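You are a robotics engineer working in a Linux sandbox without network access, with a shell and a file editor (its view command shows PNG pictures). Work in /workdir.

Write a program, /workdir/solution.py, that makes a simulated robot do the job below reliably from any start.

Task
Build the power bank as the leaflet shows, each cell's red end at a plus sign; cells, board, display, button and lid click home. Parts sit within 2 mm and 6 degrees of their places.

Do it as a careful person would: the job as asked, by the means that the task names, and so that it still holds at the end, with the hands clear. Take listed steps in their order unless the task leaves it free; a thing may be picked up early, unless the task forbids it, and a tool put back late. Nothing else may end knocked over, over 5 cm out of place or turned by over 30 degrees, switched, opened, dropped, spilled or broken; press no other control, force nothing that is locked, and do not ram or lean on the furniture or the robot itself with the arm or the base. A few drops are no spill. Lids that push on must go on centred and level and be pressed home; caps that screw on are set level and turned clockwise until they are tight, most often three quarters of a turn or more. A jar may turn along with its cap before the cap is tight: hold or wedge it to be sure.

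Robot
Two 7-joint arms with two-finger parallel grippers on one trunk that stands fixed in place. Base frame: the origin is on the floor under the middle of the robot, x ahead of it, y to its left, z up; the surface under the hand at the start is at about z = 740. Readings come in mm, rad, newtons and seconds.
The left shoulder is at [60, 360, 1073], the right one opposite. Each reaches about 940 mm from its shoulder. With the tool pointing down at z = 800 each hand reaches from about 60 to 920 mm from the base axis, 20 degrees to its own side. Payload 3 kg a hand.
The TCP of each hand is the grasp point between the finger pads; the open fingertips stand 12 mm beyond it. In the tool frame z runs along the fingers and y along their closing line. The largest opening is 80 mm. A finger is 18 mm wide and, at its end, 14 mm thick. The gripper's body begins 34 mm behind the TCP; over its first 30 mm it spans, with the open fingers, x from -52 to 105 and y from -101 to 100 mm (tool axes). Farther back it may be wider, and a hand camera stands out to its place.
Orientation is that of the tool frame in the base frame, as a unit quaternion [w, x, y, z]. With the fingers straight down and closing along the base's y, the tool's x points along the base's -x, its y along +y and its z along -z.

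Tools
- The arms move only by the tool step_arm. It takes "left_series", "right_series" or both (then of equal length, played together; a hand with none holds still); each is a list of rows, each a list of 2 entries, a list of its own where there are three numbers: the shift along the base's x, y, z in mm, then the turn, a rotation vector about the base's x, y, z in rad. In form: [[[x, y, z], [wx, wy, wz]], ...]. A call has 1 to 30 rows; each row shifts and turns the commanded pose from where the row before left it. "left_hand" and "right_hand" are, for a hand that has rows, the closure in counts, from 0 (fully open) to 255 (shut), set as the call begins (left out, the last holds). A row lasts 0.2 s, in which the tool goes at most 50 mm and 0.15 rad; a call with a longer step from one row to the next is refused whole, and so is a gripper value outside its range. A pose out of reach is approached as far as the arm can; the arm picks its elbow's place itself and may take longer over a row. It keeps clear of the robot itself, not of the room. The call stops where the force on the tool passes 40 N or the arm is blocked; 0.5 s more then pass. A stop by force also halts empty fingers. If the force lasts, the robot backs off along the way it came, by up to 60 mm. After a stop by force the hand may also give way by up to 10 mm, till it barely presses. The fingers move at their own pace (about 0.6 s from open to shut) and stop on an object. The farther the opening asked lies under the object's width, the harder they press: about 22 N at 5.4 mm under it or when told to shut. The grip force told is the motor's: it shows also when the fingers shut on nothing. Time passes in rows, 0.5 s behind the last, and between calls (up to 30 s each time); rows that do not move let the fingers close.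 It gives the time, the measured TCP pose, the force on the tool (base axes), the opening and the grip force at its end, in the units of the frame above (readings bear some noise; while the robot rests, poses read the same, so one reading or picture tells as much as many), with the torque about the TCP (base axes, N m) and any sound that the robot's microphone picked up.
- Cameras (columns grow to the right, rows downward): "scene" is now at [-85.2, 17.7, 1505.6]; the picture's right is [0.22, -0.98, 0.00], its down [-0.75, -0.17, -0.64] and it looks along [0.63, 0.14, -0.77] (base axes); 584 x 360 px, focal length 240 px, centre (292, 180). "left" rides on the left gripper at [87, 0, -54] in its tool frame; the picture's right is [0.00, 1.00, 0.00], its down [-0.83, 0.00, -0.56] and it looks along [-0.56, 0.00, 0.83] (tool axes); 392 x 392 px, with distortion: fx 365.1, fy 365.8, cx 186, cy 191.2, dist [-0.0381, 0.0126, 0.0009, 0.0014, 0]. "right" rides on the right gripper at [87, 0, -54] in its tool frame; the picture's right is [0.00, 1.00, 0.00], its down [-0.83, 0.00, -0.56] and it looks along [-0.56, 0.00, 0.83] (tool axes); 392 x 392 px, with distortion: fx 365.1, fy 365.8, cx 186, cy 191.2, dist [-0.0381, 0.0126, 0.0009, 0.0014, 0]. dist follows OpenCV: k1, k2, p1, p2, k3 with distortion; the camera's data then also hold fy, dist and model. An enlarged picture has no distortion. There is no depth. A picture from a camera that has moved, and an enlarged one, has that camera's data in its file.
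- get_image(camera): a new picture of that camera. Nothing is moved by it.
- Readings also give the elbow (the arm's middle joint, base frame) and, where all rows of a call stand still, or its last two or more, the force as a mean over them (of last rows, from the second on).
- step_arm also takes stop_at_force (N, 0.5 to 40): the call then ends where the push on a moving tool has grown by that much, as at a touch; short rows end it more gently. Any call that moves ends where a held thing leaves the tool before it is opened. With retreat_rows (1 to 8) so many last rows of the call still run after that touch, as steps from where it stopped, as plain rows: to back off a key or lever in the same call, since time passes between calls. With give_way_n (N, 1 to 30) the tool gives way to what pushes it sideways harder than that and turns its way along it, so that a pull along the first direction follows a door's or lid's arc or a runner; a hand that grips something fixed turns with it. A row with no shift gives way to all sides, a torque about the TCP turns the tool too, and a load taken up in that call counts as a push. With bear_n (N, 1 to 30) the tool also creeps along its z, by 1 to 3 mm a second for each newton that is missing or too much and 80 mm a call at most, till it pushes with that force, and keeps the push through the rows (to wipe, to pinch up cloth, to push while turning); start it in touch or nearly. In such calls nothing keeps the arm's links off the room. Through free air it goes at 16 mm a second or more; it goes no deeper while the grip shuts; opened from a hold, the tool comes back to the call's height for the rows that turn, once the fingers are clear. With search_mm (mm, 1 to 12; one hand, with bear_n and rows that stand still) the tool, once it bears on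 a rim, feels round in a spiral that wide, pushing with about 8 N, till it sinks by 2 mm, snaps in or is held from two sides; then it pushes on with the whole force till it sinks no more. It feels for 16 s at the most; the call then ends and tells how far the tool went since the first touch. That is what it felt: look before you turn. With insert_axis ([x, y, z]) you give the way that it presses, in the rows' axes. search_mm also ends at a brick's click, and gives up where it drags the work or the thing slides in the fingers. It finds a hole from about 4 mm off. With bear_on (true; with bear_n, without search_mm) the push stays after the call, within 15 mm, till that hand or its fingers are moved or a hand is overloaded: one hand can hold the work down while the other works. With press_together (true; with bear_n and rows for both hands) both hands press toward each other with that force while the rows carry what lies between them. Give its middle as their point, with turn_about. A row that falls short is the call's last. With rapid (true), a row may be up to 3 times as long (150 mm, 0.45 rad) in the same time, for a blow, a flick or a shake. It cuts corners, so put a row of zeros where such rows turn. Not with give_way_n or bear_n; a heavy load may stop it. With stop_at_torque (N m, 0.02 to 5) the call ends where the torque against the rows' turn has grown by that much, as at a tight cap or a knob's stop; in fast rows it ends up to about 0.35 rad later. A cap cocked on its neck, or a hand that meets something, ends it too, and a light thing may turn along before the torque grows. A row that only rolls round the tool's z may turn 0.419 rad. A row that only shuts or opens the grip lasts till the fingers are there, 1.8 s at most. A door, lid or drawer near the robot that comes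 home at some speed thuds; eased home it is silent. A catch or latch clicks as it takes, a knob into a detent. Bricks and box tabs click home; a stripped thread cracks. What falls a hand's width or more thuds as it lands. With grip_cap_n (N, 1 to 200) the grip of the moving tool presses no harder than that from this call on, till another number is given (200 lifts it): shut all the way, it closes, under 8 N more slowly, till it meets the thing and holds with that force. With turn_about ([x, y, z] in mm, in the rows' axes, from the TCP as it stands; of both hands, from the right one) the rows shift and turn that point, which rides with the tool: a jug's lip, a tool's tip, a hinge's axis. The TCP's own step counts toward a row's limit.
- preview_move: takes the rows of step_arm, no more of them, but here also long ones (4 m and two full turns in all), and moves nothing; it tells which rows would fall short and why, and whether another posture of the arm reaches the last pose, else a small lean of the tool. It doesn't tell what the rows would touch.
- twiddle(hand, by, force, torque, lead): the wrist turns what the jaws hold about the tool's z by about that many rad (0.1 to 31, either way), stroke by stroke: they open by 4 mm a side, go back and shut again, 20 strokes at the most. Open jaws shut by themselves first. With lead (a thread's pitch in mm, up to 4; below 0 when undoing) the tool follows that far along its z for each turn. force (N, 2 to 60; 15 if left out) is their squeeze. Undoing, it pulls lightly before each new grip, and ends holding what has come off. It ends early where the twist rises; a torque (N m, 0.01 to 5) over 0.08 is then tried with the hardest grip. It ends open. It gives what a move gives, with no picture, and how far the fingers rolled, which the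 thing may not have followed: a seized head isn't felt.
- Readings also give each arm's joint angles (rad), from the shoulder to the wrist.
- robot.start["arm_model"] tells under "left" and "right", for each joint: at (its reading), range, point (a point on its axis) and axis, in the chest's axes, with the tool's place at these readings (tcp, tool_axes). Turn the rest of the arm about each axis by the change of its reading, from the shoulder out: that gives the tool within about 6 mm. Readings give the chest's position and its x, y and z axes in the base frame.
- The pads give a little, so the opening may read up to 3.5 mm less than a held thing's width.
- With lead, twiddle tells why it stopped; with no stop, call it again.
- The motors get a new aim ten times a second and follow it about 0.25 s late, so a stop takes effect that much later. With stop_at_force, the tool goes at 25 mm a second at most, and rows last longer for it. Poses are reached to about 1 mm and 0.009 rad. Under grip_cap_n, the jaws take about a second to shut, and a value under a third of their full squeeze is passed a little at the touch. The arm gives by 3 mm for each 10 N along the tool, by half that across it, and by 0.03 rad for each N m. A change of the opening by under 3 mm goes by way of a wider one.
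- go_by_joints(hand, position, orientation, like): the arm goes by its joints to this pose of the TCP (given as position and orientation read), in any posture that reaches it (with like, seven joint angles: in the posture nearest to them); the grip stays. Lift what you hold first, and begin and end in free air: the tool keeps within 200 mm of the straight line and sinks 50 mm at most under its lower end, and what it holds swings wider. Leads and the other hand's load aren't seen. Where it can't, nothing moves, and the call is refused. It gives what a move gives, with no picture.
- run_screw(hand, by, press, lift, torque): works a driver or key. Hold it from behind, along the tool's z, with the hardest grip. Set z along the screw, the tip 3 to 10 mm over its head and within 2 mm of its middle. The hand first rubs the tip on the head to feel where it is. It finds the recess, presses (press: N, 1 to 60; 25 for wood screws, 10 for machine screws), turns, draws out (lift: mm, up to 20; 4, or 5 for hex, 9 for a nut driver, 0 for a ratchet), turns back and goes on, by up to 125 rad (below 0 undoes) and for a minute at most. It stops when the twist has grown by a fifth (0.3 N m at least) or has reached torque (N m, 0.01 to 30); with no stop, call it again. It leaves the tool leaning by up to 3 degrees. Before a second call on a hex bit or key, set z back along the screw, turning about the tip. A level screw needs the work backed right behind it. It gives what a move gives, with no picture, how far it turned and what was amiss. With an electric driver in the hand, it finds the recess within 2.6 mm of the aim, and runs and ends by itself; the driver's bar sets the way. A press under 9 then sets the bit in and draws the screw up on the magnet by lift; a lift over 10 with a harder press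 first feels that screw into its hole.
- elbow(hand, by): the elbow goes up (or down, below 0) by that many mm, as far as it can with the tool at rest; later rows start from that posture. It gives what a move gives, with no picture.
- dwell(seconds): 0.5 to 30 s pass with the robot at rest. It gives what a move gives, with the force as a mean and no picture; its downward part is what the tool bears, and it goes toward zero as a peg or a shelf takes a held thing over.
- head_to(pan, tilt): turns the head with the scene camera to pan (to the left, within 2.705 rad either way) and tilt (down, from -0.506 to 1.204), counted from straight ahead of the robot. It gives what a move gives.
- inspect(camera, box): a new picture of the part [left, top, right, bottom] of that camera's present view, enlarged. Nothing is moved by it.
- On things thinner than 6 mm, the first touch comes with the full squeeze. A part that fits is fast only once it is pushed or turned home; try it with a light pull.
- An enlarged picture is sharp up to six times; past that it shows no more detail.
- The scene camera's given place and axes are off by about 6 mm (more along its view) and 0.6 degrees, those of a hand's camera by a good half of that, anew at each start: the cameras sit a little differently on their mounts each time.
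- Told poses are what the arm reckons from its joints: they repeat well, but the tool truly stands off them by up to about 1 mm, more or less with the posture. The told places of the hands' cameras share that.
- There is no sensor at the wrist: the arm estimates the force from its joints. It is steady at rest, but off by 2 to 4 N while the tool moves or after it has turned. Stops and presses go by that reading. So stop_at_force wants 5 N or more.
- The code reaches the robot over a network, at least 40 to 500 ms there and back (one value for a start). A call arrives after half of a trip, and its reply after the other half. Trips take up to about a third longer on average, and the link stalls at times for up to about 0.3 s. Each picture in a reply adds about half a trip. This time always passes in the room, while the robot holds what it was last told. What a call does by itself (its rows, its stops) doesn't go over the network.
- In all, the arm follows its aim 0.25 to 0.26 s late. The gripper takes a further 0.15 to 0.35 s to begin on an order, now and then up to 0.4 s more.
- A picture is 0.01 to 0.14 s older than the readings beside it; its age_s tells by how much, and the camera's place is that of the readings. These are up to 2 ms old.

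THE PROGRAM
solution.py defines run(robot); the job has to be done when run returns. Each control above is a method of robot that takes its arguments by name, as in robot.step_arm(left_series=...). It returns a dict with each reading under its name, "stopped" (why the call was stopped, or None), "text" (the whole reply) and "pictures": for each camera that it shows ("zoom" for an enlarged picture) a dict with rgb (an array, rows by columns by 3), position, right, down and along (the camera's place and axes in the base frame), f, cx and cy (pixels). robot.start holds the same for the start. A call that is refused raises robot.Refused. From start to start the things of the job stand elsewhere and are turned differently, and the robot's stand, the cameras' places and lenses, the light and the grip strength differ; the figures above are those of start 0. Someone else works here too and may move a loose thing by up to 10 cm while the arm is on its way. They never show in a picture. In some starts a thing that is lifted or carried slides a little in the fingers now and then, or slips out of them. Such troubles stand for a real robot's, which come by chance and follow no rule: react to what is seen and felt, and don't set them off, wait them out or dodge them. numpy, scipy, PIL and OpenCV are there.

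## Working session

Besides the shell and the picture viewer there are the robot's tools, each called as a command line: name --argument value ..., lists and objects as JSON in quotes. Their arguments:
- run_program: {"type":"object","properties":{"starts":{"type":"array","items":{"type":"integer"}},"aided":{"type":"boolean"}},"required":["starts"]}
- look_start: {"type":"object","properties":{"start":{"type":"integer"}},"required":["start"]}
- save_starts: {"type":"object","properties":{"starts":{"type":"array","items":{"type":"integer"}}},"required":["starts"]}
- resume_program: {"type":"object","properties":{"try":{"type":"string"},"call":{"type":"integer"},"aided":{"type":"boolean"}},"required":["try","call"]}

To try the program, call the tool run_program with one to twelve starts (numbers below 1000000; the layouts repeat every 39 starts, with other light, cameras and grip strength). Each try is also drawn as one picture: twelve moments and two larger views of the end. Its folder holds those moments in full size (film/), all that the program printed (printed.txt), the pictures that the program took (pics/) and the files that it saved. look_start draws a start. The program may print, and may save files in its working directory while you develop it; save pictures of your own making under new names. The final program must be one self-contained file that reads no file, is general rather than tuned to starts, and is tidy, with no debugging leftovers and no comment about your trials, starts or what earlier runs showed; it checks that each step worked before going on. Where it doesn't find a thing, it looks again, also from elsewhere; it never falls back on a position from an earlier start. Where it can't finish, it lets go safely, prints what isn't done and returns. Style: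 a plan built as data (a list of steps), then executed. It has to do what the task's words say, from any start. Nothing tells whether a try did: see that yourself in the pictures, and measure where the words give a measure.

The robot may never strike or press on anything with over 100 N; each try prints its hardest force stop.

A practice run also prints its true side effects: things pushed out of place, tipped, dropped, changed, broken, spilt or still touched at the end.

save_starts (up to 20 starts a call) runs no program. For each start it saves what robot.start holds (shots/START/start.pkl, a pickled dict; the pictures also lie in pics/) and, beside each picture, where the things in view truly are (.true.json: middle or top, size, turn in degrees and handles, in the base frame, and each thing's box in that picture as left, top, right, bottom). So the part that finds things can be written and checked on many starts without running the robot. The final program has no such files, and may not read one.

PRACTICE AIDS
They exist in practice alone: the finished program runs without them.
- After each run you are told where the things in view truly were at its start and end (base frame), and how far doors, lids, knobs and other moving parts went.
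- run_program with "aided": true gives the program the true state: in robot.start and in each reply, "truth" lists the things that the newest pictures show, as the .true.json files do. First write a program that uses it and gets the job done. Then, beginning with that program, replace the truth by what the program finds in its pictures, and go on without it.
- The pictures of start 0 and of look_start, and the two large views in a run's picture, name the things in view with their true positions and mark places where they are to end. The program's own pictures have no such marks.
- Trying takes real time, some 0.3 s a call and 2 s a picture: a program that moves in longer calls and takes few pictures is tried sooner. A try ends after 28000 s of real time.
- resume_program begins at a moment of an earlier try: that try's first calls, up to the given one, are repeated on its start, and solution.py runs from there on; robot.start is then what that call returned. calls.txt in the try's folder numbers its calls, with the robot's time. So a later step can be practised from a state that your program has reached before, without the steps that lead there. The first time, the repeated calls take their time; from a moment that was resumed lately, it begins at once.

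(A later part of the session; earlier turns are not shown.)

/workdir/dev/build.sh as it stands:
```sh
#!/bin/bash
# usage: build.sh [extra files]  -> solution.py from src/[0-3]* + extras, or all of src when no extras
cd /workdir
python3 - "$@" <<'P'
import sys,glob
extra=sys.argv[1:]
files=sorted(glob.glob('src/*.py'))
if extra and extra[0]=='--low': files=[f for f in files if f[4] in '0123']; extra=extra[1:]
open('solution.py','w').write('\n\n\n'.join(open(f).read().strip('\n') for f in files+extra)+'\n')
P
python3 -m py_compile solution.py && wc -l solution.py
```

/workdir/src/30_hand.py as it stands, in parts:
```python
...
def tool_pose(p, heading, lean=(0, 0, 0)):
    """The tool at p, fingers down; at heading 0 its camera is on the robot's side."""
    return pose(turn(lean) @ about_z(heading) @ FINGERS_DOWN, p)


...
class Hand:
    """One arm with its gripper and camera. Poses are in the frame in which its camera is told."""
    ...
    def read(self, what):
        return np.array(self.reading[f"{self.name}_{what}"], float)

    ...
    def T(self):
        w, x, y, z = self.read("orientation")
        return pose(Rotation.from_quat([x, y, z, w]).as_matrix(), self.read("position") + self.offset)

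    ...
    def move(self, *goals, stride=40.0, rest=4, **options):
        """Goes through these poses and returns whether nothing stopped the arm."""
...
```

run_program --starts '[18,34,8,5,10,12,14,16,29,32,35,23]'

```text
start 18: the program ran to its end; ended at 17 s after 8 calls; force stops 0; side effects: pressed on wallx- with the arm or base; picture: runs/021_start18/film.png
truly, at the start (base frame, mm): power bank case middle [559.0, 104.0, 747.0], turned -81.0 degrees; contact bridge middle [583.0, -106.0, 752.0], turned -75.0 degrees; port plate middle [594.0, -146.0, 753.0], turned -75.0 degrees; torch plate middle [604.0, -187.0, 753.0], turned -75.0 degrees; round cell middle [419.0, 247.0, 749.0], turned 102.0 degrees; round cell middle [549.0, 273.0, 753.0], turned -88.0 degrees; round cell middle [551.0, 440.0, 749.0], turned -2.0 degrees; round cell middle [751.0, 317.0, 749.0], turned 78.0 degrees; charging board middle [473.0, -8.0, 747.0], turned -53.0 degrees; charge display middle [529.0, -194.0, 754.0], turned -75.0 degrees; button cap middle [456.0, -182.0, 756.0], turned -75.0 degrees; power bank lid middle [403.0, 37.0, 747.0], turned -112.0 degrees; cell board middle [574.0, 274.0, 746.0], turned -88.0 degrees; fittings board middle [526.0, -164.0, 745.0], turned -75.0 degrees; torch lamp middle [538.0, -352.0, 754.0], turned -90.0 degrees; round loudspeaker middle [588.0, -352.0, 754.0], turned -90.0 degrees
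truly, at the end (base frame, mm): power bank case middle [559.0, 104.0, 747.0], turned -81.0 degrees; contact bridge middle [583.0, -106.0, 752.0], turned -75.0 degrees; port plate middle [594.0, -146.0, 753.0], turned -75.0 degrees; torch plate middle [604.0, -187.0, 753.0], turned -75.0 degrees; round cell middle [419.0, 247.0, 749.0], turned 102.0 degrees; round cell middle [549.0, 273.0, 753.0], turned -88.0 degrees; round cell middle [551.0, 440.0, 749.0], turned -2.0 degrees; round cell middle [751.0, 317.0, 749.0], turned 78.0 degrees; charging board middle [473.0, -8.0, 747.0], turned -53.0 degrees; charge display middle [529.0, -194.0, 754.0], turned -75.0 degrees; button cap middle [456.0, -182.0, 756.0], turned -75.0 degrees; power bank lid middle [403.0, 37.0, 747.0], turned -112.0 degrees; fittings board middle [526.0, -164.0, 745.0], turned -75.0 degrees; cell board middle [574.0, 274.0, 746.0], turned -88.0 degrees; torch lamp middle [538.0, -352.0, 754.0], turned -90.0 degrees; round loudspeaker middle [588.0, -352.0, 754.0], turned -90.0 degrees
contact bridge: the left hand stopped on its way: stopped in row 8 (left hand): the arm was blocked (forearm on something outside); the commanded pose is now the measured one
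contact bridge: the left hand stopped on its way: stopped in row 1 (left hand): the arm was blocked; the commanded pose is now the measured one
contact bridge: the left hand stopped on its way: stopped in row 1 (left hand): the arm was blocked (forearm on something outside); the commanded pose is now the measured one
contact bridge: the left hand stopped on its way: stopped in row 1 (left hand): the arm was blocked (forearm on something outside); the commanded pose is now the measured one
contact bridge: the left hand stopped on its way: stopped in row 1 (left hand): the arm was blocked (forearm on something outside); the commanded pose is now the measured one
contact bridge: the left hand stopped on its way: stopped in row 1 (left hand): the arm was blocked (forearm on something outside); the commanded pose is now the measured one
contact bridge: the left hand stopped on its way: stopped in row 1 (left hand): the arm was blocked; the commanded pose is now the measured one
seated 0 t=17

start 34: the program ran to its end; ended at 13 s after 8 calls; force stops 0; side effects: none; picture: runs/021_start34/film.png
truly, at the start (base frame, mm): power bank case middle [655.0, 28.0, 747.0], turned -67.0 degrees; contact bridge middle [669.0, -179.0, 752.0], turned -94.0 degrees; port plate middle [666.0, -221.0, 753.0], turned -94.0 degrees; torch plate middle [663.0, -263.0, 753.0], turned -94.0 degrees; round cell middle [406.0, 298.0, 749.0], turned -36.0 degrees; round cell middle [531.0, 185.0, 752.0], turned 124.0 degrees; round cell middle [710.0, 320.0, 749.0], turned -31.0 degrees; round cell middle [646.0, 190.0, 752.0], turned 119.0 degrees; charging board middle [413.0, 113.0, 747.0], turned 140.0 degrees; charge display middle [589.0, -246.0, 754.0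], turned -94.0 degrees; power bank lid middle [459.0, 46.0, 747.0], turned 2.0 degrees; fittings board middle [596.0, -216.0, 745.0], turned -94.0 degrees; round loudspeaker middle [588.0, -402.0, 754.0], turned -90.0 degrees; slim battery middle [648.0, -440.0, 754.0], turned -90.0 degrees; small parts board middle [560.0, -440.0, 745.0], turned -90.0 degrees; cell board middle [560.0, 250.0, 746.0], turned -90.0 degrees
truly, at the end (base frame, mm): power bank case middle [655.0, 28.0, 747.0], turned -67.0 degrees; contact bridge middle [669.0, -179.0, 752.0], turned -94.0 degrees; port plate middle [666.0, -221.0, 753.0], turned -94.0 degrees; torch plate middle [663.0, -263.0, 753.0], turned -94.0 degrees; round cell middle [406.0, 298.0, 749.0], turned -36.0 degrees; round cell middle [531.0, 185.0, 752.0], turned 124.0 degrees; round cell middle [710.0, 320.0, 749.0], turned -31.0 degrees; round cell middle [646.0, 190.0, 752.0], turned 119.0 degrees; charging board middle [413.0, 113.0, 747.0], turned 140.0 degrees; charge display middle [589.0, -246.0, 754.0], turned -94.0 degrees; power bank lid middle [459.0, 46.0, 747.0], turned 2.0 degrees; fittings board middle [596.0, -216.0, 745.0], turned -94.0 degrees; round loudspeaker middle [588.0, -402.0, 754.0], turned -90.0 degrees; slim battery middle [648.0, -440.0, 754.0], turned -90.0 degrees; small parts board middle [560.0, -440.0, 745.0], turned -90.0 degrees; main board middle [475.0, -440.0, 752.0], turned -90.0 degrees
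contact bridge: the left hand stopped on its way: stopped in row 9 (left hand): the arm was blocked (forearm on something outside); the commanded pose is now the measured one
contact bridge: the left hand stopped on its way: stopped in row 1 (left hand): the arm was blocked (forearm on something outside); the commanded pose is now the measured one
contact bridge: the left hand stopped on its way: stopped in row 1 (left hand): the arm was blocked (forearm on something outside); the commanded pose is now the measured one
contact bridge: the left hand stopped on its way: stopped in row 1 (left hand): the arm was blocked (forearm on something outside); the commanded pose is now the measured one
contact bridge: the left hand stopped on its way: stopped in row 1 (left hand): the arm was blocked (forearm on something outside); the commanded pose is now the measured one
contact bridge: the left hand stopped on its way: stopped in row 1 (left hand): the arm was blocked (forearm on something outside); the commanded pose is now the measured one
contact bridge: the left hand stopped on its way: stopped in row 1 (left hand): the arm was blocked (forearm on something outside); the commanded pose is now the measured one
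seated 0 t=13

start 8: the program ran to its end; ended at 10 s after 8 calls; force stops 0; side effects: none; picture: runs/021_start8/film.png
truly, at the start (base frame, mm): power bank case middle [621.0, 55.0, 747.0], turned -92.0 degrees; contact bridge middle [653.0, -174.0, 752.0], turned -109.0 degrees; port plate middle [640.0, -213.0, 753.0], turned -109.0 degrees; torch plate middle [626.0, -253.0, 753.0], turned -109.0 degrees; round cell middle [467.0, 306.0, 753.0], turned 47.0 degrees; round cell middle [514.0, 126.0, 749.0], turned 136.0 degrees; round cell middle [598.0, 356.0, 752.0], turned -74.0 degrees; round cell middle [802.0, 176.0, 749.0], turned 54.0 degrees; charging board middle [773.0, 71.0, 747.0], turned -22.0 degrees; charge display middle [559.0, -217.0, 754.0], turned -109.0 degrees; power bank lid middle [703.0, 76.0, 747.0], turned -85.0 degrees; torch lamp middle [588.0, -402.0, 754.0], turned -90.0 degrees; round loudspeaker middle [638.0, -402.0, 754.0], turned -90.0 degrees; vibration motor middle [638.0, -440.0, 754.0], turned -90.0 degrees; earpiece middle [588.0, -440.0, 753.0], turned -90.0 degrees; small parts board middle [610.0, -440.0, 745.0], turned -90.0 degrees
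truly, at the end (base frame, mm): power bank case middle [621.0, 55.0, 747.0], turned -92.0 degrees; contact bridge middle [653.0, -174.0, 752.0], turned -109.0 degrees; port plate middle [640.0, -213.0, 753.0], turned -109.0 degrees; torch plate middle [626.0, -253.0, 753.0], turned -109.0 degrees; round cell middle [514.0, 126.0, 749.0], turned 136.0 degrees; round cell middle [598.0, 356.0, 752.0], turned -74.0 degrees; round cell middle [802.0, 176.0, 749.0], turned 54.0 degrees; charging board middle [773.0, 71.0, 747.0], turned -22.0 degrees; charge display middle [559.0, -217.0, 754.0], turned -109.0 degrees; power bank lid middle [703.0, 76.0, 747.0], turned -85.0 degrees; torch lamp middle [588.0, -402.0, 754.0], turned -90.0 degrees; round loudspeaker middle [638.0, -402.0, 754.0], turned -90.0 degrees; vibration motor middle [638.0, -440.0, 754.0], turned -90.0 degrees; earpiece middle [588.0, -440.0, 753.0], turned -90.0 degrees; small parts board middle [610.0, -440.0, 745.0], turned -90.0 degrees; slim battery middle [698.0, -440.0, 754.0], turned -90.0 degrees
contact bridge: the left hand falls short
contact bridge: the left hand falls short
contact bridge: the left hand falls short
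contact bridge: the left hand falls short
contact bridge: the left hand falls short
contact bridge: the left hand falls short
contact bridge: the left hand falls short
seated 0 t=10

start 5: the program ran to its end; ended at 14 s after 8 calls; force stops 0; side effects: none; picture: runs/021_start5/film.png
truly, at the start (base frame, mm): power bank case middle [724.0, 62.0, 747.0], turned 103.0 degrees; contact bridge middle [748.0, -111.0, 752.0], turned -70.0 degrees; port plate middle [762.0, -151.0, 753.0], turned -70.0 degrees; torch plate middle [776.0, -190.0, 753.0], turned -70.0 degrees; round cell middle [555.0, 330.0, 753.0], turned 85.0 degrees; round cell middle [691.0, 206.0, 749.0], turned -26.0 degrees; round cell middle [837.0, 384.0, 749.0], turned -45.0 degrees; round cell middle [806.0, 167.0, 749.0], turned -91.0 degrees; charging board middle [615.0, 95.0, 747.0], turned -120.0 degrees; charge display middle [702.0, -204.0, 754.0], turned -70.0 degrees; button cap middle [629.0, -199.0, 756.0], turned -70.0 degrees; power bank lid middle [523.0, -51.0, 747.0], turned 85.0 degrees; fittings board middle [696.0, -174.0, 745.0], turned -70.0 degrees; torch lamp middle [638.0, -352.0, 754.0], turned -90.0 degrees; main board middle [575.0, -390.0, 752.0], turned -90.0 degrees; round loudspeaker middle [688.0, -352.0, 754.0], turned -90.0 degrees
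truly, at the end (base frame, mm): power bank case middle [724.0, 62.0, 747.0], turned 103.0 degrees; contact bridge middle [748.0, -111.0, 752.0], turned -70.0 degrees; port plate middle [762.0, -151.0, 753.0], turned -70.0 degrees; torch plate middle [776.0, -190.0, 753.0], turned -70.0 degrees; round cell middle [555.0, 330.0, 753.0], turned 85.0 degrees; round cell middle [691.0, 206.0, 749.0], turned -26.0 degrees; round cell middle [837.0, 384.0, 749.0], turned -45.0 degrees; round cell middle [806.0, 167.0, 749.0], turned -91.0 degrees; charging board middle [615.0, 95.0, 747.0], turned -120.0 degrees; charge display middle [702.0, -204.0, 754.0], turned -70.0 degrees; button cap middle [629.0, -199.0, 756.0], turned -70.0 degrees; power bank lid middle [523.0, -51.0, 747.0], turned 85.0 degrees; fittings board middle [696.0, -174.0, 745.0], turned -70.0 degrees; torch lamp middle [638.0, -352.0, 754.0], turned -90.0 degrees; main board middle [575.0, -390.0, 752.0], turned -90.0 degrees; round loudspeaker middle [688.0, -352.0, 754.0], turned -90.0 degrees
contact bridge: the left hand stopped on its way: stopped in row 10 (left hand): the arm was blocked (forearm on something outside); the commanded pose is now the measured one
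contact bridge: the left hand stopped on its way: stopped in row 1 (left hand): the arm was blocked (forearm on something outside); the commanded pose is now the measured one
contact bridge: the left hand stopped on its way: stopped in row 1 (left hand): the arm was blocked (forearm on something outside); the commanded pose is now the measured one
contact bridge: the left hand stopped on its way: stopped in row 1 (left hand): the arm was blocked (forearm on something outside); the commanded pose is now the measured one
contact bridge: the left hand stopped on its way: stopped in row 1 (left hand): the arm was blocked (forearm on something outside); the commanded pose is now the measured one
contact bridge: the left hand stopped on its way: stopped in row 1 (left hand): the arm was blocked (forearm on something outside); the commanded pose is now the measured one
contact bridge: the left hand stopped on its way: stopped in row 1 (left hand): the arm was blocked (forearm on something outside); the commanded pose is now the measured one
seated 0 t=14

start 10: the program ran to its end; ended at 13 s after 8 calls; force stops 0; side effects: none; picture: runs/021_start10/film.png
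truly, at the start (base frame, mm): power bank case middle [773.0, 88.0, 747.0], turned -61.0 degrees; contact bridge middle [729.0, -57.0, 752.0], turned -66.0 degrees; port plate middle [746.0, -96.0, 753.0], turned -66.0 degrees; torch plate middle [763.0, -134.0, 753.0], turned -66.0 degrees; round cell middle [612.0, 382.0, 753.0], turned 98.0 degrees; round cell middle [663.0, 372.0, 753.0], turned -82.0 degrees; round cell middle [729.0, 306.0, 751.0], turned 99.0 degrees; round cell middle [810.0, 227.0, 749.0], turned -152.0 degrees; charging board middle [652.0, 274.0, 747.0], turned -169.0 degrees; charge display middle [690.0, -153.0, 754.0], turned -66.0 degrees; button cap middle [616.0, -153.0, 756.0], turned -66.0 degrees; power bank lid middle [557.0, 89.0, 747.0], turned 149.0 degrees; torch lamp middle [638.0, -302.0, 754.0], turned -90.0 degrees; round loudspeaker middle [688.0, -302.0, 754.0], turned -90.0 degrees; fittings board middle [682.0, -124.0, 745.0], turned -66.0 degrees; main board middle [575.0, -340.0, 752.0], turned -90.0 degrees
truly, at the end (base frame, mm): power bank case middle [773.0, 88.0, 747.0], turned -61.0 degrees; contact bridge middle [729.0, -57.0, 752.0], turned -66.0 degrees; port plate middle [746.0, -96.0, 753.0], turned -66.0 degrees; torch plate middle [763.0, -134.0, 753.0], turned -66.0 degrees; round cell middle [612.0, 382.0, 753.0], turned 98.0 degrees; round cell middle [663.0, 372.0, 753.0], turned -82.0 degrees; round cell middle [729.0, 306.0, 751.0], turned 99.0 degrees; round cell middle [810.0, 227.0, 749.0], turned -152.0 degrees; charging board middle [652.0, 274.0, 747.0], turned -169.0 degrees; charge display middle [690.0, -153.0, 754.0], turned -66.0 degrees; button cap middle [616.0, -153.0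, 756.0], turned -66.0 degrees; power bank lid middle [557.0, 89.0, 747.0], turned 149.0 degrees; torch lamp middle [638.0, -302.0, 754.0], turned -90.0 degrees; round loudspeaker middle [688.0, -302.0, 754.0], turned -90.0 degrees; fittings board middle [682.0, -124.0, 745.0], turned -66.0 degrees; main board middle [575.0, -340.0, 752.0], turned -90.0 degrees
contact bridge: the left hand stopped on its way: stopped in row 9 (left hand): the arm was blocked; the commanded pose is now the measured one
contact bridge: the left hand stopped on its way: stopped in row 1 (left hand): the arm was blocked; the commanded pose is now the measured one
contact bridge: the left hand falls short
contact bridge: the left hand falls short
contact bridge: the left hand falls short
contact bridge: the left hand falls short
contact bridge: the left hand falls short
seated 0 t=12

start 12: the program ran to its end; ended at 18 s after 8 calls; force stops 0; side effects: none; picture: runs/021_start12/film.png
truly, at the start (base frame, mm): power bank case middle [791.0, 79.0, 747.0], turned 127.0 degrees; contact bridge middle [771.0, -69.0, 752.0], turned -55.0 degrees; port plate middle [795.0, -103.0, 753.0], turned -55.0 degrees; torch plate middle [819.0, -138.0, 753.0], turned -55.0 degrees; round cell middle [592.0, 317.0, 753.0], turned -83.0 degrees; round cell middle [642.0, 322.0, 753.0], turned -83.0 degrees; round cell middle [692.0, 328.0, 753.0], turned -83.0 degrees; round cell middle [860.0, 298.0, 749.0], turned -55.0 degrees; charging board middle [560.0, -133.0, 747.0], turned 133.0 degrees; charge display middle [751.0, -171.0, 754.0], turned -55.0 degrees; button cap middle [679.0, -185.0, 756.0], turned -55.0 degrees; power bank lid middle [604.0, 101.0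, 747.0], turned 38.0 degrees; cell board middle [667.0, 325.0, 746.0], turned -83.0 degrees; main board middle [625.0, -390.0, 752.0], turned -90.0 degrees; torch lamp middle [688.0, -352.0, 754.0], turned -90.0 degrees; earpiece middle [688.0, -390.0, 753.0], turned -90.0 degrees
truly, at the end (base frame, mm): power bank case middle [791.0, 79.0, 747.0], turned 127.0 degrees; contact bridge middle [771.0, -69.0, 752.0], turned -55.0 degrees; port plate middle [795.0, -103.0, 753.0], turned -55.0 degrees; torch plate middle [819.0, -138.0, 753.0], turned -55.0 degrees; round cell middle [592.0, 317.0, 753.0], turned -83.0 degrees; round cell middle [642.0, 322.0, 753.0], turned -83.0 degrees; round cell middle [692.0, 328.0, 753.0], turned -83.0 degrees; round cell middle [860.0, 298.0, 749.0], turned -55.0 degrees; charging board middle [560.0, -133.0, 747.0], turned 133.0 degrees; charge display middle [751.0, -171.0, 754.0], turned -55.0 degrees; button cap middle [679.0, -185.0, 756.0], turned -55.0 degrees; power bank lid middle [604.0, 101.0, 747.0], turned 38.0 degrees; main board middle [625.0, -390.0, 752.0], turned -90.0 degrees; torch lamp middle [688.0, -352.0, 754.0], turned -90.0 degrees; earpiece middle [688.0, -390.0, 753.0], turned -90.0 degrees; cell board middle [667.0, 325.0, 746.0], turned -83.0 degrees
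contact bridge: the left hand stopped on its way: stopped in row 10 (left hand): the arm was blocked (forearm on something outside); the commanded pose is now the measured one
contact bridge: the left hand stopped on its way: stopped in row 1 (left hand): the arm was blocked (forearm on something outside); the commanded pose is now the measured one
contact bridge: the left hand stopped on its way: stopped in row 1 (left hand): the arm was blocked (forearm on something outside); the commanded pose is now the measured one
contact bridge: the left hand stopped on its way: stopped in row 1 (left hand): the arm was blocked (forearm on something outside); the commanded pose is now the measured one
contact bridge: the left hand stopped on its way: stopped in row 1 (left hand): the arm was blocked (forearm on something outside); the commanded pose is now the measured one
contact bridge: the left hand stopped on its way: stopped in row 1 (left hand): the arm was blocked (forearm on something outside); the commanded pose is now the measured one
contact bridge: the left hand stopped on its way: stopped in row 1 (left hand): the arm was blocked (forearm on something outside); the commanded pose is now the measured one
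seated 0 t=18

start 14: the program ran to its end; ended at 15 s after 8 calls; force stops 0; side effects: none; picture: runs/021_start14/film.png
truly, at the start (base frame, mm): power bank case middle [812.0, 98.0, 747.0], turned -57.0 degrees; contact bridge middle [831.0, -168.0, 752.0], turned -115.0 degrees; port plate middle [813.0, -206.0, 753.0], turned -115.0 degrees; torch plate middle [795.0, -244.0, 753.0], turned -115.0 degrees; round cell middle [591.0, 264.0, 753.0], turned -63.0 degrees; round cell middle [669.0, 280.0, 753.0], turned -90.0 degrees; round cell middle [719.0, 280.0, 753.0], turned -90.0 degrees; round cell middle [750.0, 349.0, 749.0], turned 22.0 degrees; charging board middle [624.0, -20.0, 747.0], turned -41.0 degrees; charge display middle [732.0, -201.0, 754.0], turned -115.0 degrees; button cap middle [685.0, -145.0, 756.0], turned -115.0 degrees; power bank lid middle [622.0, 108.0, 747.0], turned 37.0 degrees; cell board middle [694.0, 280.0, 746.0], turned -90.0 degrees; torch lamp middle [688.0, -352.0, 754.0], turned -90.0 degrees; round loudspeaker middle [738.0, -352.0, 754.0], turned -90.0 degrees; main board middle [625.0, -390.0, 752.0], turned -90.0 degrees
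truly, at the end (base frame, mm): power bank case middle [812.0, 98.0, 747.0], turned -57.0 degrees; contact bridge middle [831.0, -168.0, 752.0], turned -115.0 degrees; port plate middle [813.0, -206.0, 753.0], turned -115.0 degrees; torch plate middle [795.0, -244.0, 753.0], turned -115.0 degrees; round cell middle [591.0, 264.0, 753.0], turned -63.0 degrees; round cell middle [669.0, 280.0, 753.0], turned -90.0 degrees; round cell middle [719.0, 280.0, 753.0], turned -90.0 degrees; round cell middle [750.0, 349.0, 749.0], turned 22.0 degrees; charging board middle [624.0, -20.0, 747.0], turned -41.0 degrees; charge display middle [732.0, -201.0, 754.0], turned -115.0 degrees; button cap middle [685.0, -145.0, 756.0], turned -115.0 degrees; power bank lid middle [622.0, 108.0, 747.0], turned 37.0 degrees; torch lamp middle [688.0, -352.0, 754.0], turned -90.0 degrees; round loudspeaker middle [738.0, -352.0, 754.0], turned -90.0 degrees; main board middle [625.0, -390.0, 752.0], turned -90.0 degrees; earpiece middle [688.0, -390.0, 753.0], turned -90.0 degrees
contact bridge: the left hand stopped on its way: stopped in row 11 (left hand): the arm was blocked (forearm on something outside); the commanded pose is now the measured one
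contact bridge: the left hand stopped on its way: stopped in row 1 (left hand): the arm was blocked (forearm on something outside); the commanded pose is now the measured one
contact bridge: the left hand stopped on its way: stopped in row 1 (left hand): the arm was blocked (forearm on something outside); the commanded pose is now the measured one
contact bridge: the left hand stopped on its way: stopped in row 1 (left hand): the arm was blocked (forearm on something outside); the commanded pose is now the measured one
contact bridge: the left hand stopped on its way: stopped in row 1 (left hand): the arm was blocked (forearm on something outside); the commanded pose is now the measured one
contact bridge: the left hand stopped on its way: stopped in row 1 (left hand): the arm was blocked (forearm on something outside); the commanded pose is now the measured one
contact bridge: the left hand stopped on its way: stopped in row 1 (left hand): the arm was blocked (forearm on something outside); the commanded pose is now the measured one
seated 0 t=15

start 16: the program ran to its end; ended at 13 s after 8 calls; force stops 0; side effects: none; picture: runs/021_start16/film.png
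truly, at the start (base frame, mm): power bank case middle [679.0, 4.0, 747.0], turned 180.0 degrees; contact bridge middle [746.0, -173.0, 752.0], turned -122.0 degrees; port plate middle [723.0, -208.0, 753.0], turned -122.0 degrees; torch plate middle [701.0, -244.0, 753.0], turned -122.0 degrees; round cell middle [598.0, 156.0, 749.0], turned -62.0 degrees; round cell middle [747.0, 158.0, 752.0], turned 48.0 degrees; round cell middle [809.0, 288.0, 751.0], turned -121.0 degrees; round cell middle [879.0, 279.0, 752.0], turned 71.0 degrees; charging board middle [710.0, -374.0, 747.0], turned -65.0 degrees; charge display middle [644.0, -193.0, 754.0], turned -122.0 degrees; button cap middle [603.0, -132.0, 756.0], turned -122.0 degrees; power bank lid middle [523.0, 89.0, 747.0], turned 84.0 degrees; fittings board middle [664.0, -171.0, 745.0], turned -122.0 degrees; torch lamp middle [638.0, -452.0, 754.0], turned -90.0 degrees; main board middle [575.0, -490.0, 752.0], turned -90.0 degrees; round loudspeaker middle [688.0, -452.0, 754.0], turned -90.0 degrees
truly, at the end (base frame, mm): power bank case middle [679.0, 4.0, 747.0], turned 180.0 degrees; contact bridge middle [746.0, -173.0, 752.0], turned -122.0 degrees; port plate middle [723.0, -208.0, 753.0], turned -122.0 degrees; torch plate middle [701.0, -244.0, 753.0], turned -122.0 degrees; round cell middle [598.0, 156.0, 749.0], turned -62.0 degrees; round cell middle [747.0, 158.0, 752.0], turned 48.0 degrees; round cell middle [809.0, 288.0, 751.0], turned -121.0 degrees; round cell middle [879.0, 279.0, 752.0], turned 71.0 degrees; charging board middle [710.0, -374.0, 747.0], turned -65.0 degrees; charge display middle [644.0, -193.0, 754.0], turned -122.0 degrees; button cap middle [603.0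, -132.0, 756.0], turned -122.0 degrees; power bank lid middle [523.0, 89.0, 747.0], turned 84.0 degrees; fittings board middle [664.0, -171.0, 745.0], turned -122.0 degrees; main board middle [575.0, -490.0, 752.0], turned -90.0 degrees; round loudspeaker middle [688.0, -452.0, 754.0], turned -90.0 degrees; small parts board middle [660.0, -490.0, 745.0], turned -90.0 degrees
contact bridge: the left hand stopped on its way: stopped in row 10 (left hand): the arm was blocked (forearm on something outside); the commanded pose is now the measured one
contact bridge: the left hand stopped on its way: stopped in row 1 (left hand): the arm was blocked (forearm on something outside); the commanded pose is now the measured one
contact bridge: the left hand stopped on its way: stopped in row 1 (left hand): the arm was blocked (forearm on something outside); the commanded pose is now the measured one
contact bridge: the left hand stopped on its way: stopped in row 1 (left hand): the arm was blocked (forearm on something outside); the commanded pose is now the measured one
contact bridge: the left hand stopped on its way: stopped in row 1 (left hand): the arm was blocked (forearm on something outside); the commanded pose is now the measured one
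contact bridge: the left hand stopped on its way: stopped in row 1 (left hand): the arm was blocked (forearm on something outside); the commanded pose is now the measured one
contact bridge: the left hand stopped on its way: stopped in row 1 (left hand): the arm was blocked; the commanded pose is now the measured one
seated 0 t=12

start 29: the program ran to its end; ended at 11 s after 8 calls; force stops 0; side effects: pressed on wallx- with the arm or base; picture: runs/021_start29/film.png
truly, at the start (base frame, mm): power bank case middle [831.0, -57.0, 747.0], turned 93.0 degrees; contact bridge middle [808.0, -191.0, 752.0], turned -88.0 degrees; port plate middle [809.0, -233.0, 753.0], turned -88.0 degrees; torch plate middle [811.0, -275.0, 753.0], turned -88.0 degrees; round cell middle [631.0, 115.0, 749.0], turned -158.0 degrees; round cell middle [666.0, 308.0, 751.0], turned 119.0 degrees; round cell middle [795.0, 384.0, 749.0], turned -86.0 degrees; round cell middle [769.0, 178.0, 752.0], turned 76.0 degrees; charging board middle [716.0, -48.0, 747.0], turned 7.0 degrees; charge display middle [736.0, -266.0, 754.0], turned -88.0 degrees; button cap middle [667.0, -239.0, 756.0], turned -88.0 degrees; power bank lid middle [604.0, -18.0, 747.0], turned -53.0 degrees; main board middle [625.0, -440.0, 752.0], turned -90.0 degrees; torch lamp middle [688.0, -402.0, 754.0], turned -90.0 degrees; earpiece middle [688.0, -440.0, 753.0], turned -90.0 degrees; microphone middle [688.0, -480.0, 753.0], turned -90.0 degrees
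truly, at the end (base frame, mm): power bank case middle [831.0, -57.0, 747.0], turned 93.0 degrees; contact bridge middle [808.0, -191.0, 752.0], turned -88.0 degrees; port plate middle [809.0, -233.0, 753.0], turned -88.0 degrees; torch plate middle [811.0, -275.0, 753.0], turned -88.0 degrees; round cell middle [631.0, 115.0, 749.0], turned -158.0 degrees; round cell middle [666.0, 308.0, 751.0], turned 119.0 degrees; round cell middle [795.0, 384.0, 749.0], turned -86.0 degrees; round cell middle [769.0, 178.0, 752.0], turned 76.0 degrees; charging board middle [716.0, -48.0, 747.0], turned 7.0 degrees; charge display middle [736.0, -266.0, 754.0], turned -88.0 degrees; button cap middle [667.0, -239.0, 756.0], turned -88.0 degrees; power bank lid middle [604.0, -18.0, 747.0], turned -53.0 degrees; main board middle [625.0, -440.0, 752.0], turned -90.0 degrees; torch lamp middle [688.0, -402.0, 754.0], turned -90.0 degrees; earpiece middle [688.0, -440.0, 753.0], turned -90.0 degrees; microphone middle [688.0, -480.0, 753.0], turned -90.0 degrees
contact bridge: the left hand stopped on its way: stopped in row 9 (left hand): the arm was blocked (forearm on something outside); the commanded pose is now the measured one
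contact bridge: the left hand stopped on its way: stopped in row 1 (left hand): the arm was blocked (forearm on something outside); the commanded pose is now the measured one
contact bridge: the left hand stopped on its way: stopped in row 1 (left hand): the arm was blocked (forearm on something outside); the commanded pose is now the measured one
contact bridge: the left hand stopped on its way: stopped in row 1 (left hand): the arm was blocked (forearm on something outside); the commanded pose is now the measured one
contact bridge: the left hand stopped on its way: stopped in row 1 (left hand): the arm was blocked (forearm on something outside); the commanded pose is now the measured one
contact bridge: the left hand stopped on its way: stopped in row 1 (left hand): the arm was blocked (forearm on something outside); the commanded pose is now the measured one
contact bridge: the left hand stopped on its way: stopped in row 1 (left hand): the arm was blocked (forearm on something outside); the commanded pose is now the measured one
seated 0 t=11

start 32: the program ran to its end; ended at 11 s after 8 calls; force stops 0; side effects: none; picture: runs/021_start32/film.png
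truly, at the start (base frame, mm): power bank case middle [703.0, 12.0, 747.0], turned 131.0 degrees; contact bridge middle [647.0, -206.0, 752.0], turned -90.0 degrees; port plate middle [647.0, -248.0, 753.0], turned -90.0 degrees; torch plate middle [648.0, -290.0, 753.0], turned -90.0 degrees; round cell middle [609.0, 324.0, 749.0], turned 146.0 degrees; round cell middle [635.0, 200.0, 753.0], turned -90.0 degrees; round cell middle [677.0, 316.0, 749.0], turned 1.0 degrees; round cell middle [821.0, 280.0, 749.0], turned -90.0 degrees; charging board middle [836.0, 24.0, 747.0], turned -2.0 degrees; charge display middle [572.0, -278.0, 754.0], turned -90.0 degrees; button cap middle [505.0, -248.0, 756.0], turned -90.0 degrees; power bank lid middle [523.0, -67.0, 747.0], turned 60.0 degrees; fittings board middle [577.0, -248.0, 745.0], turned -90.0 degrees; cell board middle [660.0, 200.0, 746.0], turned -90.0 degrees; main board middle [575.0, -490.0, 752.0], turned -90.0 degrees; round loudspeaker middle [688.0, -452.0, 754.0], turned -90.0 degrees
truly, at the end (base frame, mm): power bank case middle [703.0, 12.0, 747.0], turned 131.0 degrees; contact bridge middle [647.0, -206.0, 752.0], turned -90.0 degrees; port plate middle [647.0, -248.0, 753.0], turned -90.0 degrees; torch plate middle [648.0, -290.0, 753.0], turned -90.0 degrees; round cell middle [609.0, 324.0, 749.0], turned 146.0 degrees; round cell middle [635.0, 200.0, 753.0], turned -90.0 degrees; round cell middle [677.0, 316.0, 749.0], turned 1.0 degrees; round cell middle [821.0, 280.0, 749.0], turned -90.0 degrees; charging board middle [836.0, 24.0, 747.0], turned -2.0 degrees; charge display middle [572.0, -278.0, 754.0], turned -90.0 degrees; button cap middle [505.0, -248.0, 756.0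], turned -90.0 degrees; power bank lid middle [523.0, -67.0, 747.0], turned 60.0 degrees; fittings board middle [577.0, -248.0, 745.0], turned -90.0 degrees; main board middle [575.0, -490.0, 752.0], turned -90.0 degrees; round loudspeaker middle [688.0, -452.0, 754.0], turned -90.0 degrees; small parts board middle [660.0, -490.0, 745.0], turned -90.0 degrees
contact bridge: the left hand stopped on its way: stopped in row 9 (left hand): the arm was blocked (forearm on something outside); the commanded pose is now the measured one
contact bridge: the left hand stopped on its way: stopped in row 1 (left hand): the arm was blocked (forearm on something outside); the commanded pose is now the measured one
contact bridge: the left hand stopped on its way: stopped in row 1 (left hand): the arm was blocked; the commanded pose is now the measured one
contact bridge: the left hand stopped on its way: stopped in row 1 (left hand): the arm was blocked (forearm on something outside); the commanded pose is now the measured one
contact bridge: the left hand stopped on its way: stopped in row 1 (left hand): the arm was blocked (forearm on something outside); the commanded pose is now the measured one
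contact bridge: the left hand stopped on its way: stopped in row 1 (left hand): the arm was blocked (forearm on something outside); the commanded pose is now the measured one
contact bridge: the left hand stopped on its way: stopped in row 1 (left hand): the arm was blocked (forearm on something outside); the commanded pose is now the measured one
seated 0 t=11

start 35: the program ran to its end; ended at 14 s after 8 calls; force stops 0; side effects: none; picture: runs/021_start35/film.png
truly, at the start (base frame, mm): power bank case middle [660.0, 13.0, 747.0], turned -111.0 degrees; contact bridge middle [741.0, -244.0, 752.0], turned -113.0 degrees; port plate middle [725.0, -283.0, 753.0], turned -113.0 degrees; torch plate middle [709.0, -321.0, 753.0], turned -113.0 degrees; round cell middle [506.0, 280.0, 749.0], turned 166.0 degrees; round cell middle [779.0, 303.0, 749.0], turned 149.0 degrees; round cell middle [718.0, 198.0, 753.0], turned -89.0 degrees; round cell middle [829.0, 227.0, 751.0], turned -149.0 degrees; charging board middle [608.0, -135.0, 747.0], turned -20.0 degrees; charge display middle [644.0, -282.0, 754.0], turned -113.0 degrees; button cap middle [594.0, -228.0, 756.0], turned -113.0 degrees; power bank lid middle [478.0, -108.0, 747.0], turned -81.0 degrees; cell board middle [693.0, 198.0, 746.0], turned -89.0 degrees; fittings board middle [660.0, -256.0, 745.0], turned -113.0 degrees; main board middle [575.0, -490.0, 752.0], turned -90.0 degrees; torch lamp middle [638.0, -452.0, 754.0], turned -90.0 degrees
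truly, at the end (base frame, mm): power bank case middle [660.0, 13.0, 747.0], turned -111.0 degrees; contact bridge middle [741.0, -244.0, 752.0], turned -113.0 degrees; port plate middle [725.0, -283.0, 753.0], turned -113.0 degrees; torch plate middle [709.0, -321.0, 753.0], turned -113.0 degrees; round cell middle [506.0, 280.0, 749.0], turned 166.0 degrees; round cell middle [779.0, 303.0, 749.0], turned 149.0 degrees; round cell middle [718.0, 198.0, 753.0], turned -89.0 degrees; round cell middle [829.0, 227.0, 751.0], turned -149.0 degrees; charging board middle [608.0, -135.0, 747.0], turned -20.0 degrees; charge display middle [644.0, -282.0, 754.0], turned -113.0 degrees; button cap middle [594.0, -228.0, 756.0], turned -113.0 degrees; power bank lid middle [478.0, -108.0, 747.0], turned -81.0 degrees; fittings board middle [660.0, -256.0, 745.0], turned -113.0 degrees; main board middle [575.0, -490.0, 752.0], turned -90.0 degrees; torch lamp middle [638.0, -452.0, 754.0], turned -90.0 degrees; earpiece middle [638.0, -490.0, 753.0], turned -90.0 degrees
contact bridge: the left hand stopped on its way: stopped in row 11 (left hand): the arm was blocked (forearm on something outside); the commanded pose is now the measured one
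contact bridge: the left hand stopped on its way: stopped in row 1 (left hand): the arm was blocked (forearm on something outside); the commanded pose is now the measured one
contact bridge: the left hand stopped on its way: stopped in row 1 (left hand): the arm was blocked (forearm on something outside); the commanded pose is now the measured one
contact bridge: the left hand stopped on its way: stopped in row 1 (left hand): the arm was blocked (forearm on something outside); the commanded pose is now the measured one
contact bridge: the left hand stopped on its way: stopped in row 1 (left hand): the arm was blocked (forearm on something outside); the commanded pose is now the measured one
contact bridge: the left hand stopped on its way: stopped in row 1 (left hand): the arm was blocked; the commanded pose is now the measured one
contact bridge: the left hand stopped on its way: stopped in row 1 (left hand): the arm was blocked (forearm on something outside); the commanded pose is now the measured one
seated 0 t=14

start 23: the program ran to its end; ended at 11 s after 8 calls; force stops 0; side effects: none; picture: runs/021_start23/film.png
truly, at the start (base frame, mm): power bank case middle [731.0, 151.0, 747.0], turned -149.0 degrees; contact bridge middle [703.0, -61.0, 752.0], turned -88.0 degrees; port plate middle [704.0, -103.0, 753.0], turned -88.0 degrees; torch plate middle [706.0, -145.0, 753.0], turned -88.0 degrees; round cell middle [498.0, 252.0, 749.0], turned 164.0 degrees; round cell middle [623.0, 519.0, 749.0], turned 165.0 degrees; round cell middle [646.0, 250.0, 749.0], turned 7.0 degrees; round cell middle [780.0, 275.0, 749.0], turned 111.0 degrees; charging board middle [542.0, -63.0, 751.0], turned -107.0 degrees; charge display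 middle [631.0, -136.0, 754.0], turned -88.0 degrees; power bank lid middle [547.0, 125.0, 747.0], turned -93.0 degrees; torch lamp middle [638.0, -302.0, 754.0], turned -90.0 degrees; round loudspeaker middle [688.0, -302.0, 754.0], turned -90.0 degrees; earpiece middle [638.0, -340.0, 753.0], turned -90.0 degrees; vibration motor middle [688.0, -340.0, 754.0], turned -90.0 degrees; fittings board middle [634.0, -105.0, 745.0], turned -88.0 degrees
truly, at the end (base frame, mm): power bank case middle [731.0, 151.0, 747.0], turned -149.0 degrees; contact bridge middle [703.0, -61.0, 752.0], turned -88.0 degrees; port plate middle [704.0, -103.0, 753.0], turned -88.0 degrees; torch plate middle [706.0, -145.0, 753.0], turned -88.0 degrees; round cell middle [498.0, 252.0, 749.0], turned 164.0 degrees; round cell middle [623.0, 519.0, 749.0], turned 165.0 degrees; round cell middle [646.0, 250.0, 749.0], turned 7.0 degrees; round cell middle [780.0, 275.0, 749.0], turned 111.0 degrees; charging board middle [542.0, -63.0, 751.0], turned -107.0 degrees; charge display middle [631.0, -136.0, 754.0], turned -88.0 degrees; power bank lid middle [547.0, 125.0, 747.0], turned -93.0 degrees; torch lamp middle [638.0, -302.0, 754.0], turned -90.0 degrees; round loudspeaker middle [688.0, -302.0, 754.0], turned -90.0 degrees; earpiece middle [638.0, -340.0, 753.0], turned -90.0 degrees; vibration motor middle [688.0, -340.0, 754.0], turned -90.0 degrees; fittings board middle [634.0, -105.0, 745.0], turned -88.0 degrees
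contact bridge: the left hand stopped on its way: stopped in row 9 (left hand): the arm was blocked; the commanded pose is now the measured one
contact bridge: the left hand stopped on its way: stopped in row 1 (left hand): the arm was blocked (forearm on something outside); the commanded pose is now the measured one
contact bridge: the left hand stopped on its way: stopped in row 1 (left hand): the arm was blocked; the commanded pose is now the measured one
contact bridge: the left hand stopped on its way: stopped in row 1 (left hand): the arm was blocked (forearm on something outside); the commanded pose is now the measured one
contact bridge: the left hand falls short
contact bridge: the left hand falls short
contact bridge: the left hand falls short
seated 0 t=11
```

```bash
cd /workdir
cat > dev/exp5.py <<'P'
def run(robot):
    h=Hand(robot,'left')
    def show(tag): print(tag,np.round(h.T[:3,3]),'elbow',np.round(h.read('elbow')),np.round(h.read('joint angles'),2),(h.reading['stopped'] or '')[:70])
    for p,hd in (((420,400,950),0),((380,400,937),0),((380,400,760),0),((380,300,760),90),((380,300,760),-150),((380,170,760),0),((380,400,880),0),((350,400,950),0),((330,400,950),0),((310,400,950),0),((290,400,950),0),((270,400,950),0)):
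        if p[2]<800: p=(p[0],p[1],790)
        ok=h.move(tool_pose(p,hd)); show(hd)
        if not ok: break
P
dev/build.sh --low dev/exp5.py
```

```text
945 solution.py
```

run_program --starts '[18]'

```text
start 18: the program ran to its end; ended at 37 s after 11 calls; force stops 0; side effects: none; picture: runs/022_start18/film.png
truly, at the start (base frame, mm): power bank case middle [559.0, 104.0, 747.0], turned -81.0 degrees; contact bridge middle [583.0, -106.0, 752.0], turned -75.0 degrees; port plate middle [594.0, -146.0, 753.0], turned -75.0 degrees; torch plate middle [604.0, -187.0, 753.0], turned -75.0 degrees; round cell middle [419.0, 247.0, 749.0], turned 102.0 degrees; round cell middle [549.0, 273.0, 753.0], turned -88.0 degrees; round cell middle [551.0, 440.0, 749.0], turned -2.0 degrees; round cell middle [751.0, 317.0, 749.0], turned 78.0 degrees; charging board middle [473.0, -8.0, 747.0], turned -53.0 degrees; charge display middle [529.0, -194.0, 754.0], turned -75.0 degrees; button cap middle [456.0, -182.0, 756.0], turned -75.0 degrees; power bank lid middle [403.0, 37.0, 747.0], turned -112.0 degrees; cell board middle [574.0, 274.0, 746.0], turned -88.0 degrees; fittings board middle [526.0, -164.0, 745.0], turned -75.0 degrees; torch lamp middle [538.0, -352.0, 754.0], turned -90.0 degrees; round loudspeaker middle [588.0, -352.0, 754.0], turned -90.0 degrees
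truly, at the end (base frame, mm): power bank case middle [559.0, 104.0, 747.0], turned -81.0 degrees; contact bridge middle [583.0, -106.0, 752.0], turned -75.0 degrees; port plate middle [594.0, -146.0, 753.0], turned -75.0 degrees; torch plate middle [604.0, -187.0, 753.0], turned -75.0 degrees; round cell middle [455.0, 331.0, 749.0], turned 89.0 degrees; round cell middle [549.0, 273.0, 753.0], turned -88.0 degrees; round cell middle [551.0, 440.0, 749.0], turned -2.0 degrees; round cell middle [751.0, 317.0, 749.0], turned 78.0 degrees; charging board middle [473.0, -8.0, 747.0], turned -53.0 degrees; charge display middle [529.0, -194.0, 754.0], turned -75.0 degrees; button cap middle [456.0, -182.0, 756.0], turned -75.0 degrees; power bank lid middle [403.0, 37.0, 747.0], turned -112.0 degrees; fittings board middle [526.0, -164.0, 745.0], turned -75.0 degrees; cell board middle [574.0, 274.0, 746.0], turned -88.0 degrees; torch lamp middle [538.0, -352.0, 754.0], turned -90.0 degrees; round loudspeaker middle [588.0, -352.0, 754.0], turned -90.0 degrees
0 [420. 400. 950.] elbow [  23.  364. 1397.] [-0.04 -0.37 -0.07  2.81 -0.04  0.7  -0.08] 
0 [380. 400. 937.] elbow [ -10.  362. 1392.] [-0.06 -0.47 -0.08  2.94 -0.06  0.68 -0.09] 
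0 [380. 400. 790.] elbow [ 186.  370. 1374.] [-0.05  0.14 -0.05  2.93  0.09  0.07 -0.19] 
90 [380. 300. 790.] elbow [ 179.  305. 1372.] [ 0.62  0.16 -0.3   2.9   0.5   0.1   1.4 ] 
-150 [380. 300. 790.] elbow [ 192.  378. 1371.] [-0.38  0.17  0.4   2.89 -0.62  0.12 -1.98] 
0 [380. 170. 790.] elbow [ 186.  286. 1365.] [ 0.53  0.21  0.    2.79 -0.01  0.14  0.54] 
0 [380. 400. 880.] elbow [  54.  383. 1399.] [ 0.1  -0.27 -0.27  2.97 -0.17  0.44 -0.01] 
0 [350. 399. 950.] elbow [ -67.  391. 1372.] [ 0.08 -0.65 -0.26  3.01 -0.23  0.78  0.02] 
0 [330. 400. 950.] elbow [-104.  499. 1319.] [ 0.44 -0.89 -0.75  3.02 -0.69  0.98  0.34] 
0 [321. 396. 951.] elbow [-118.  542. 1278.] [ 0.54 -1.04 -0.88  3.03 -0.84  1.11  0.45] stopped in row 2 (left hand): the arm was blocked; the commanded pose
```

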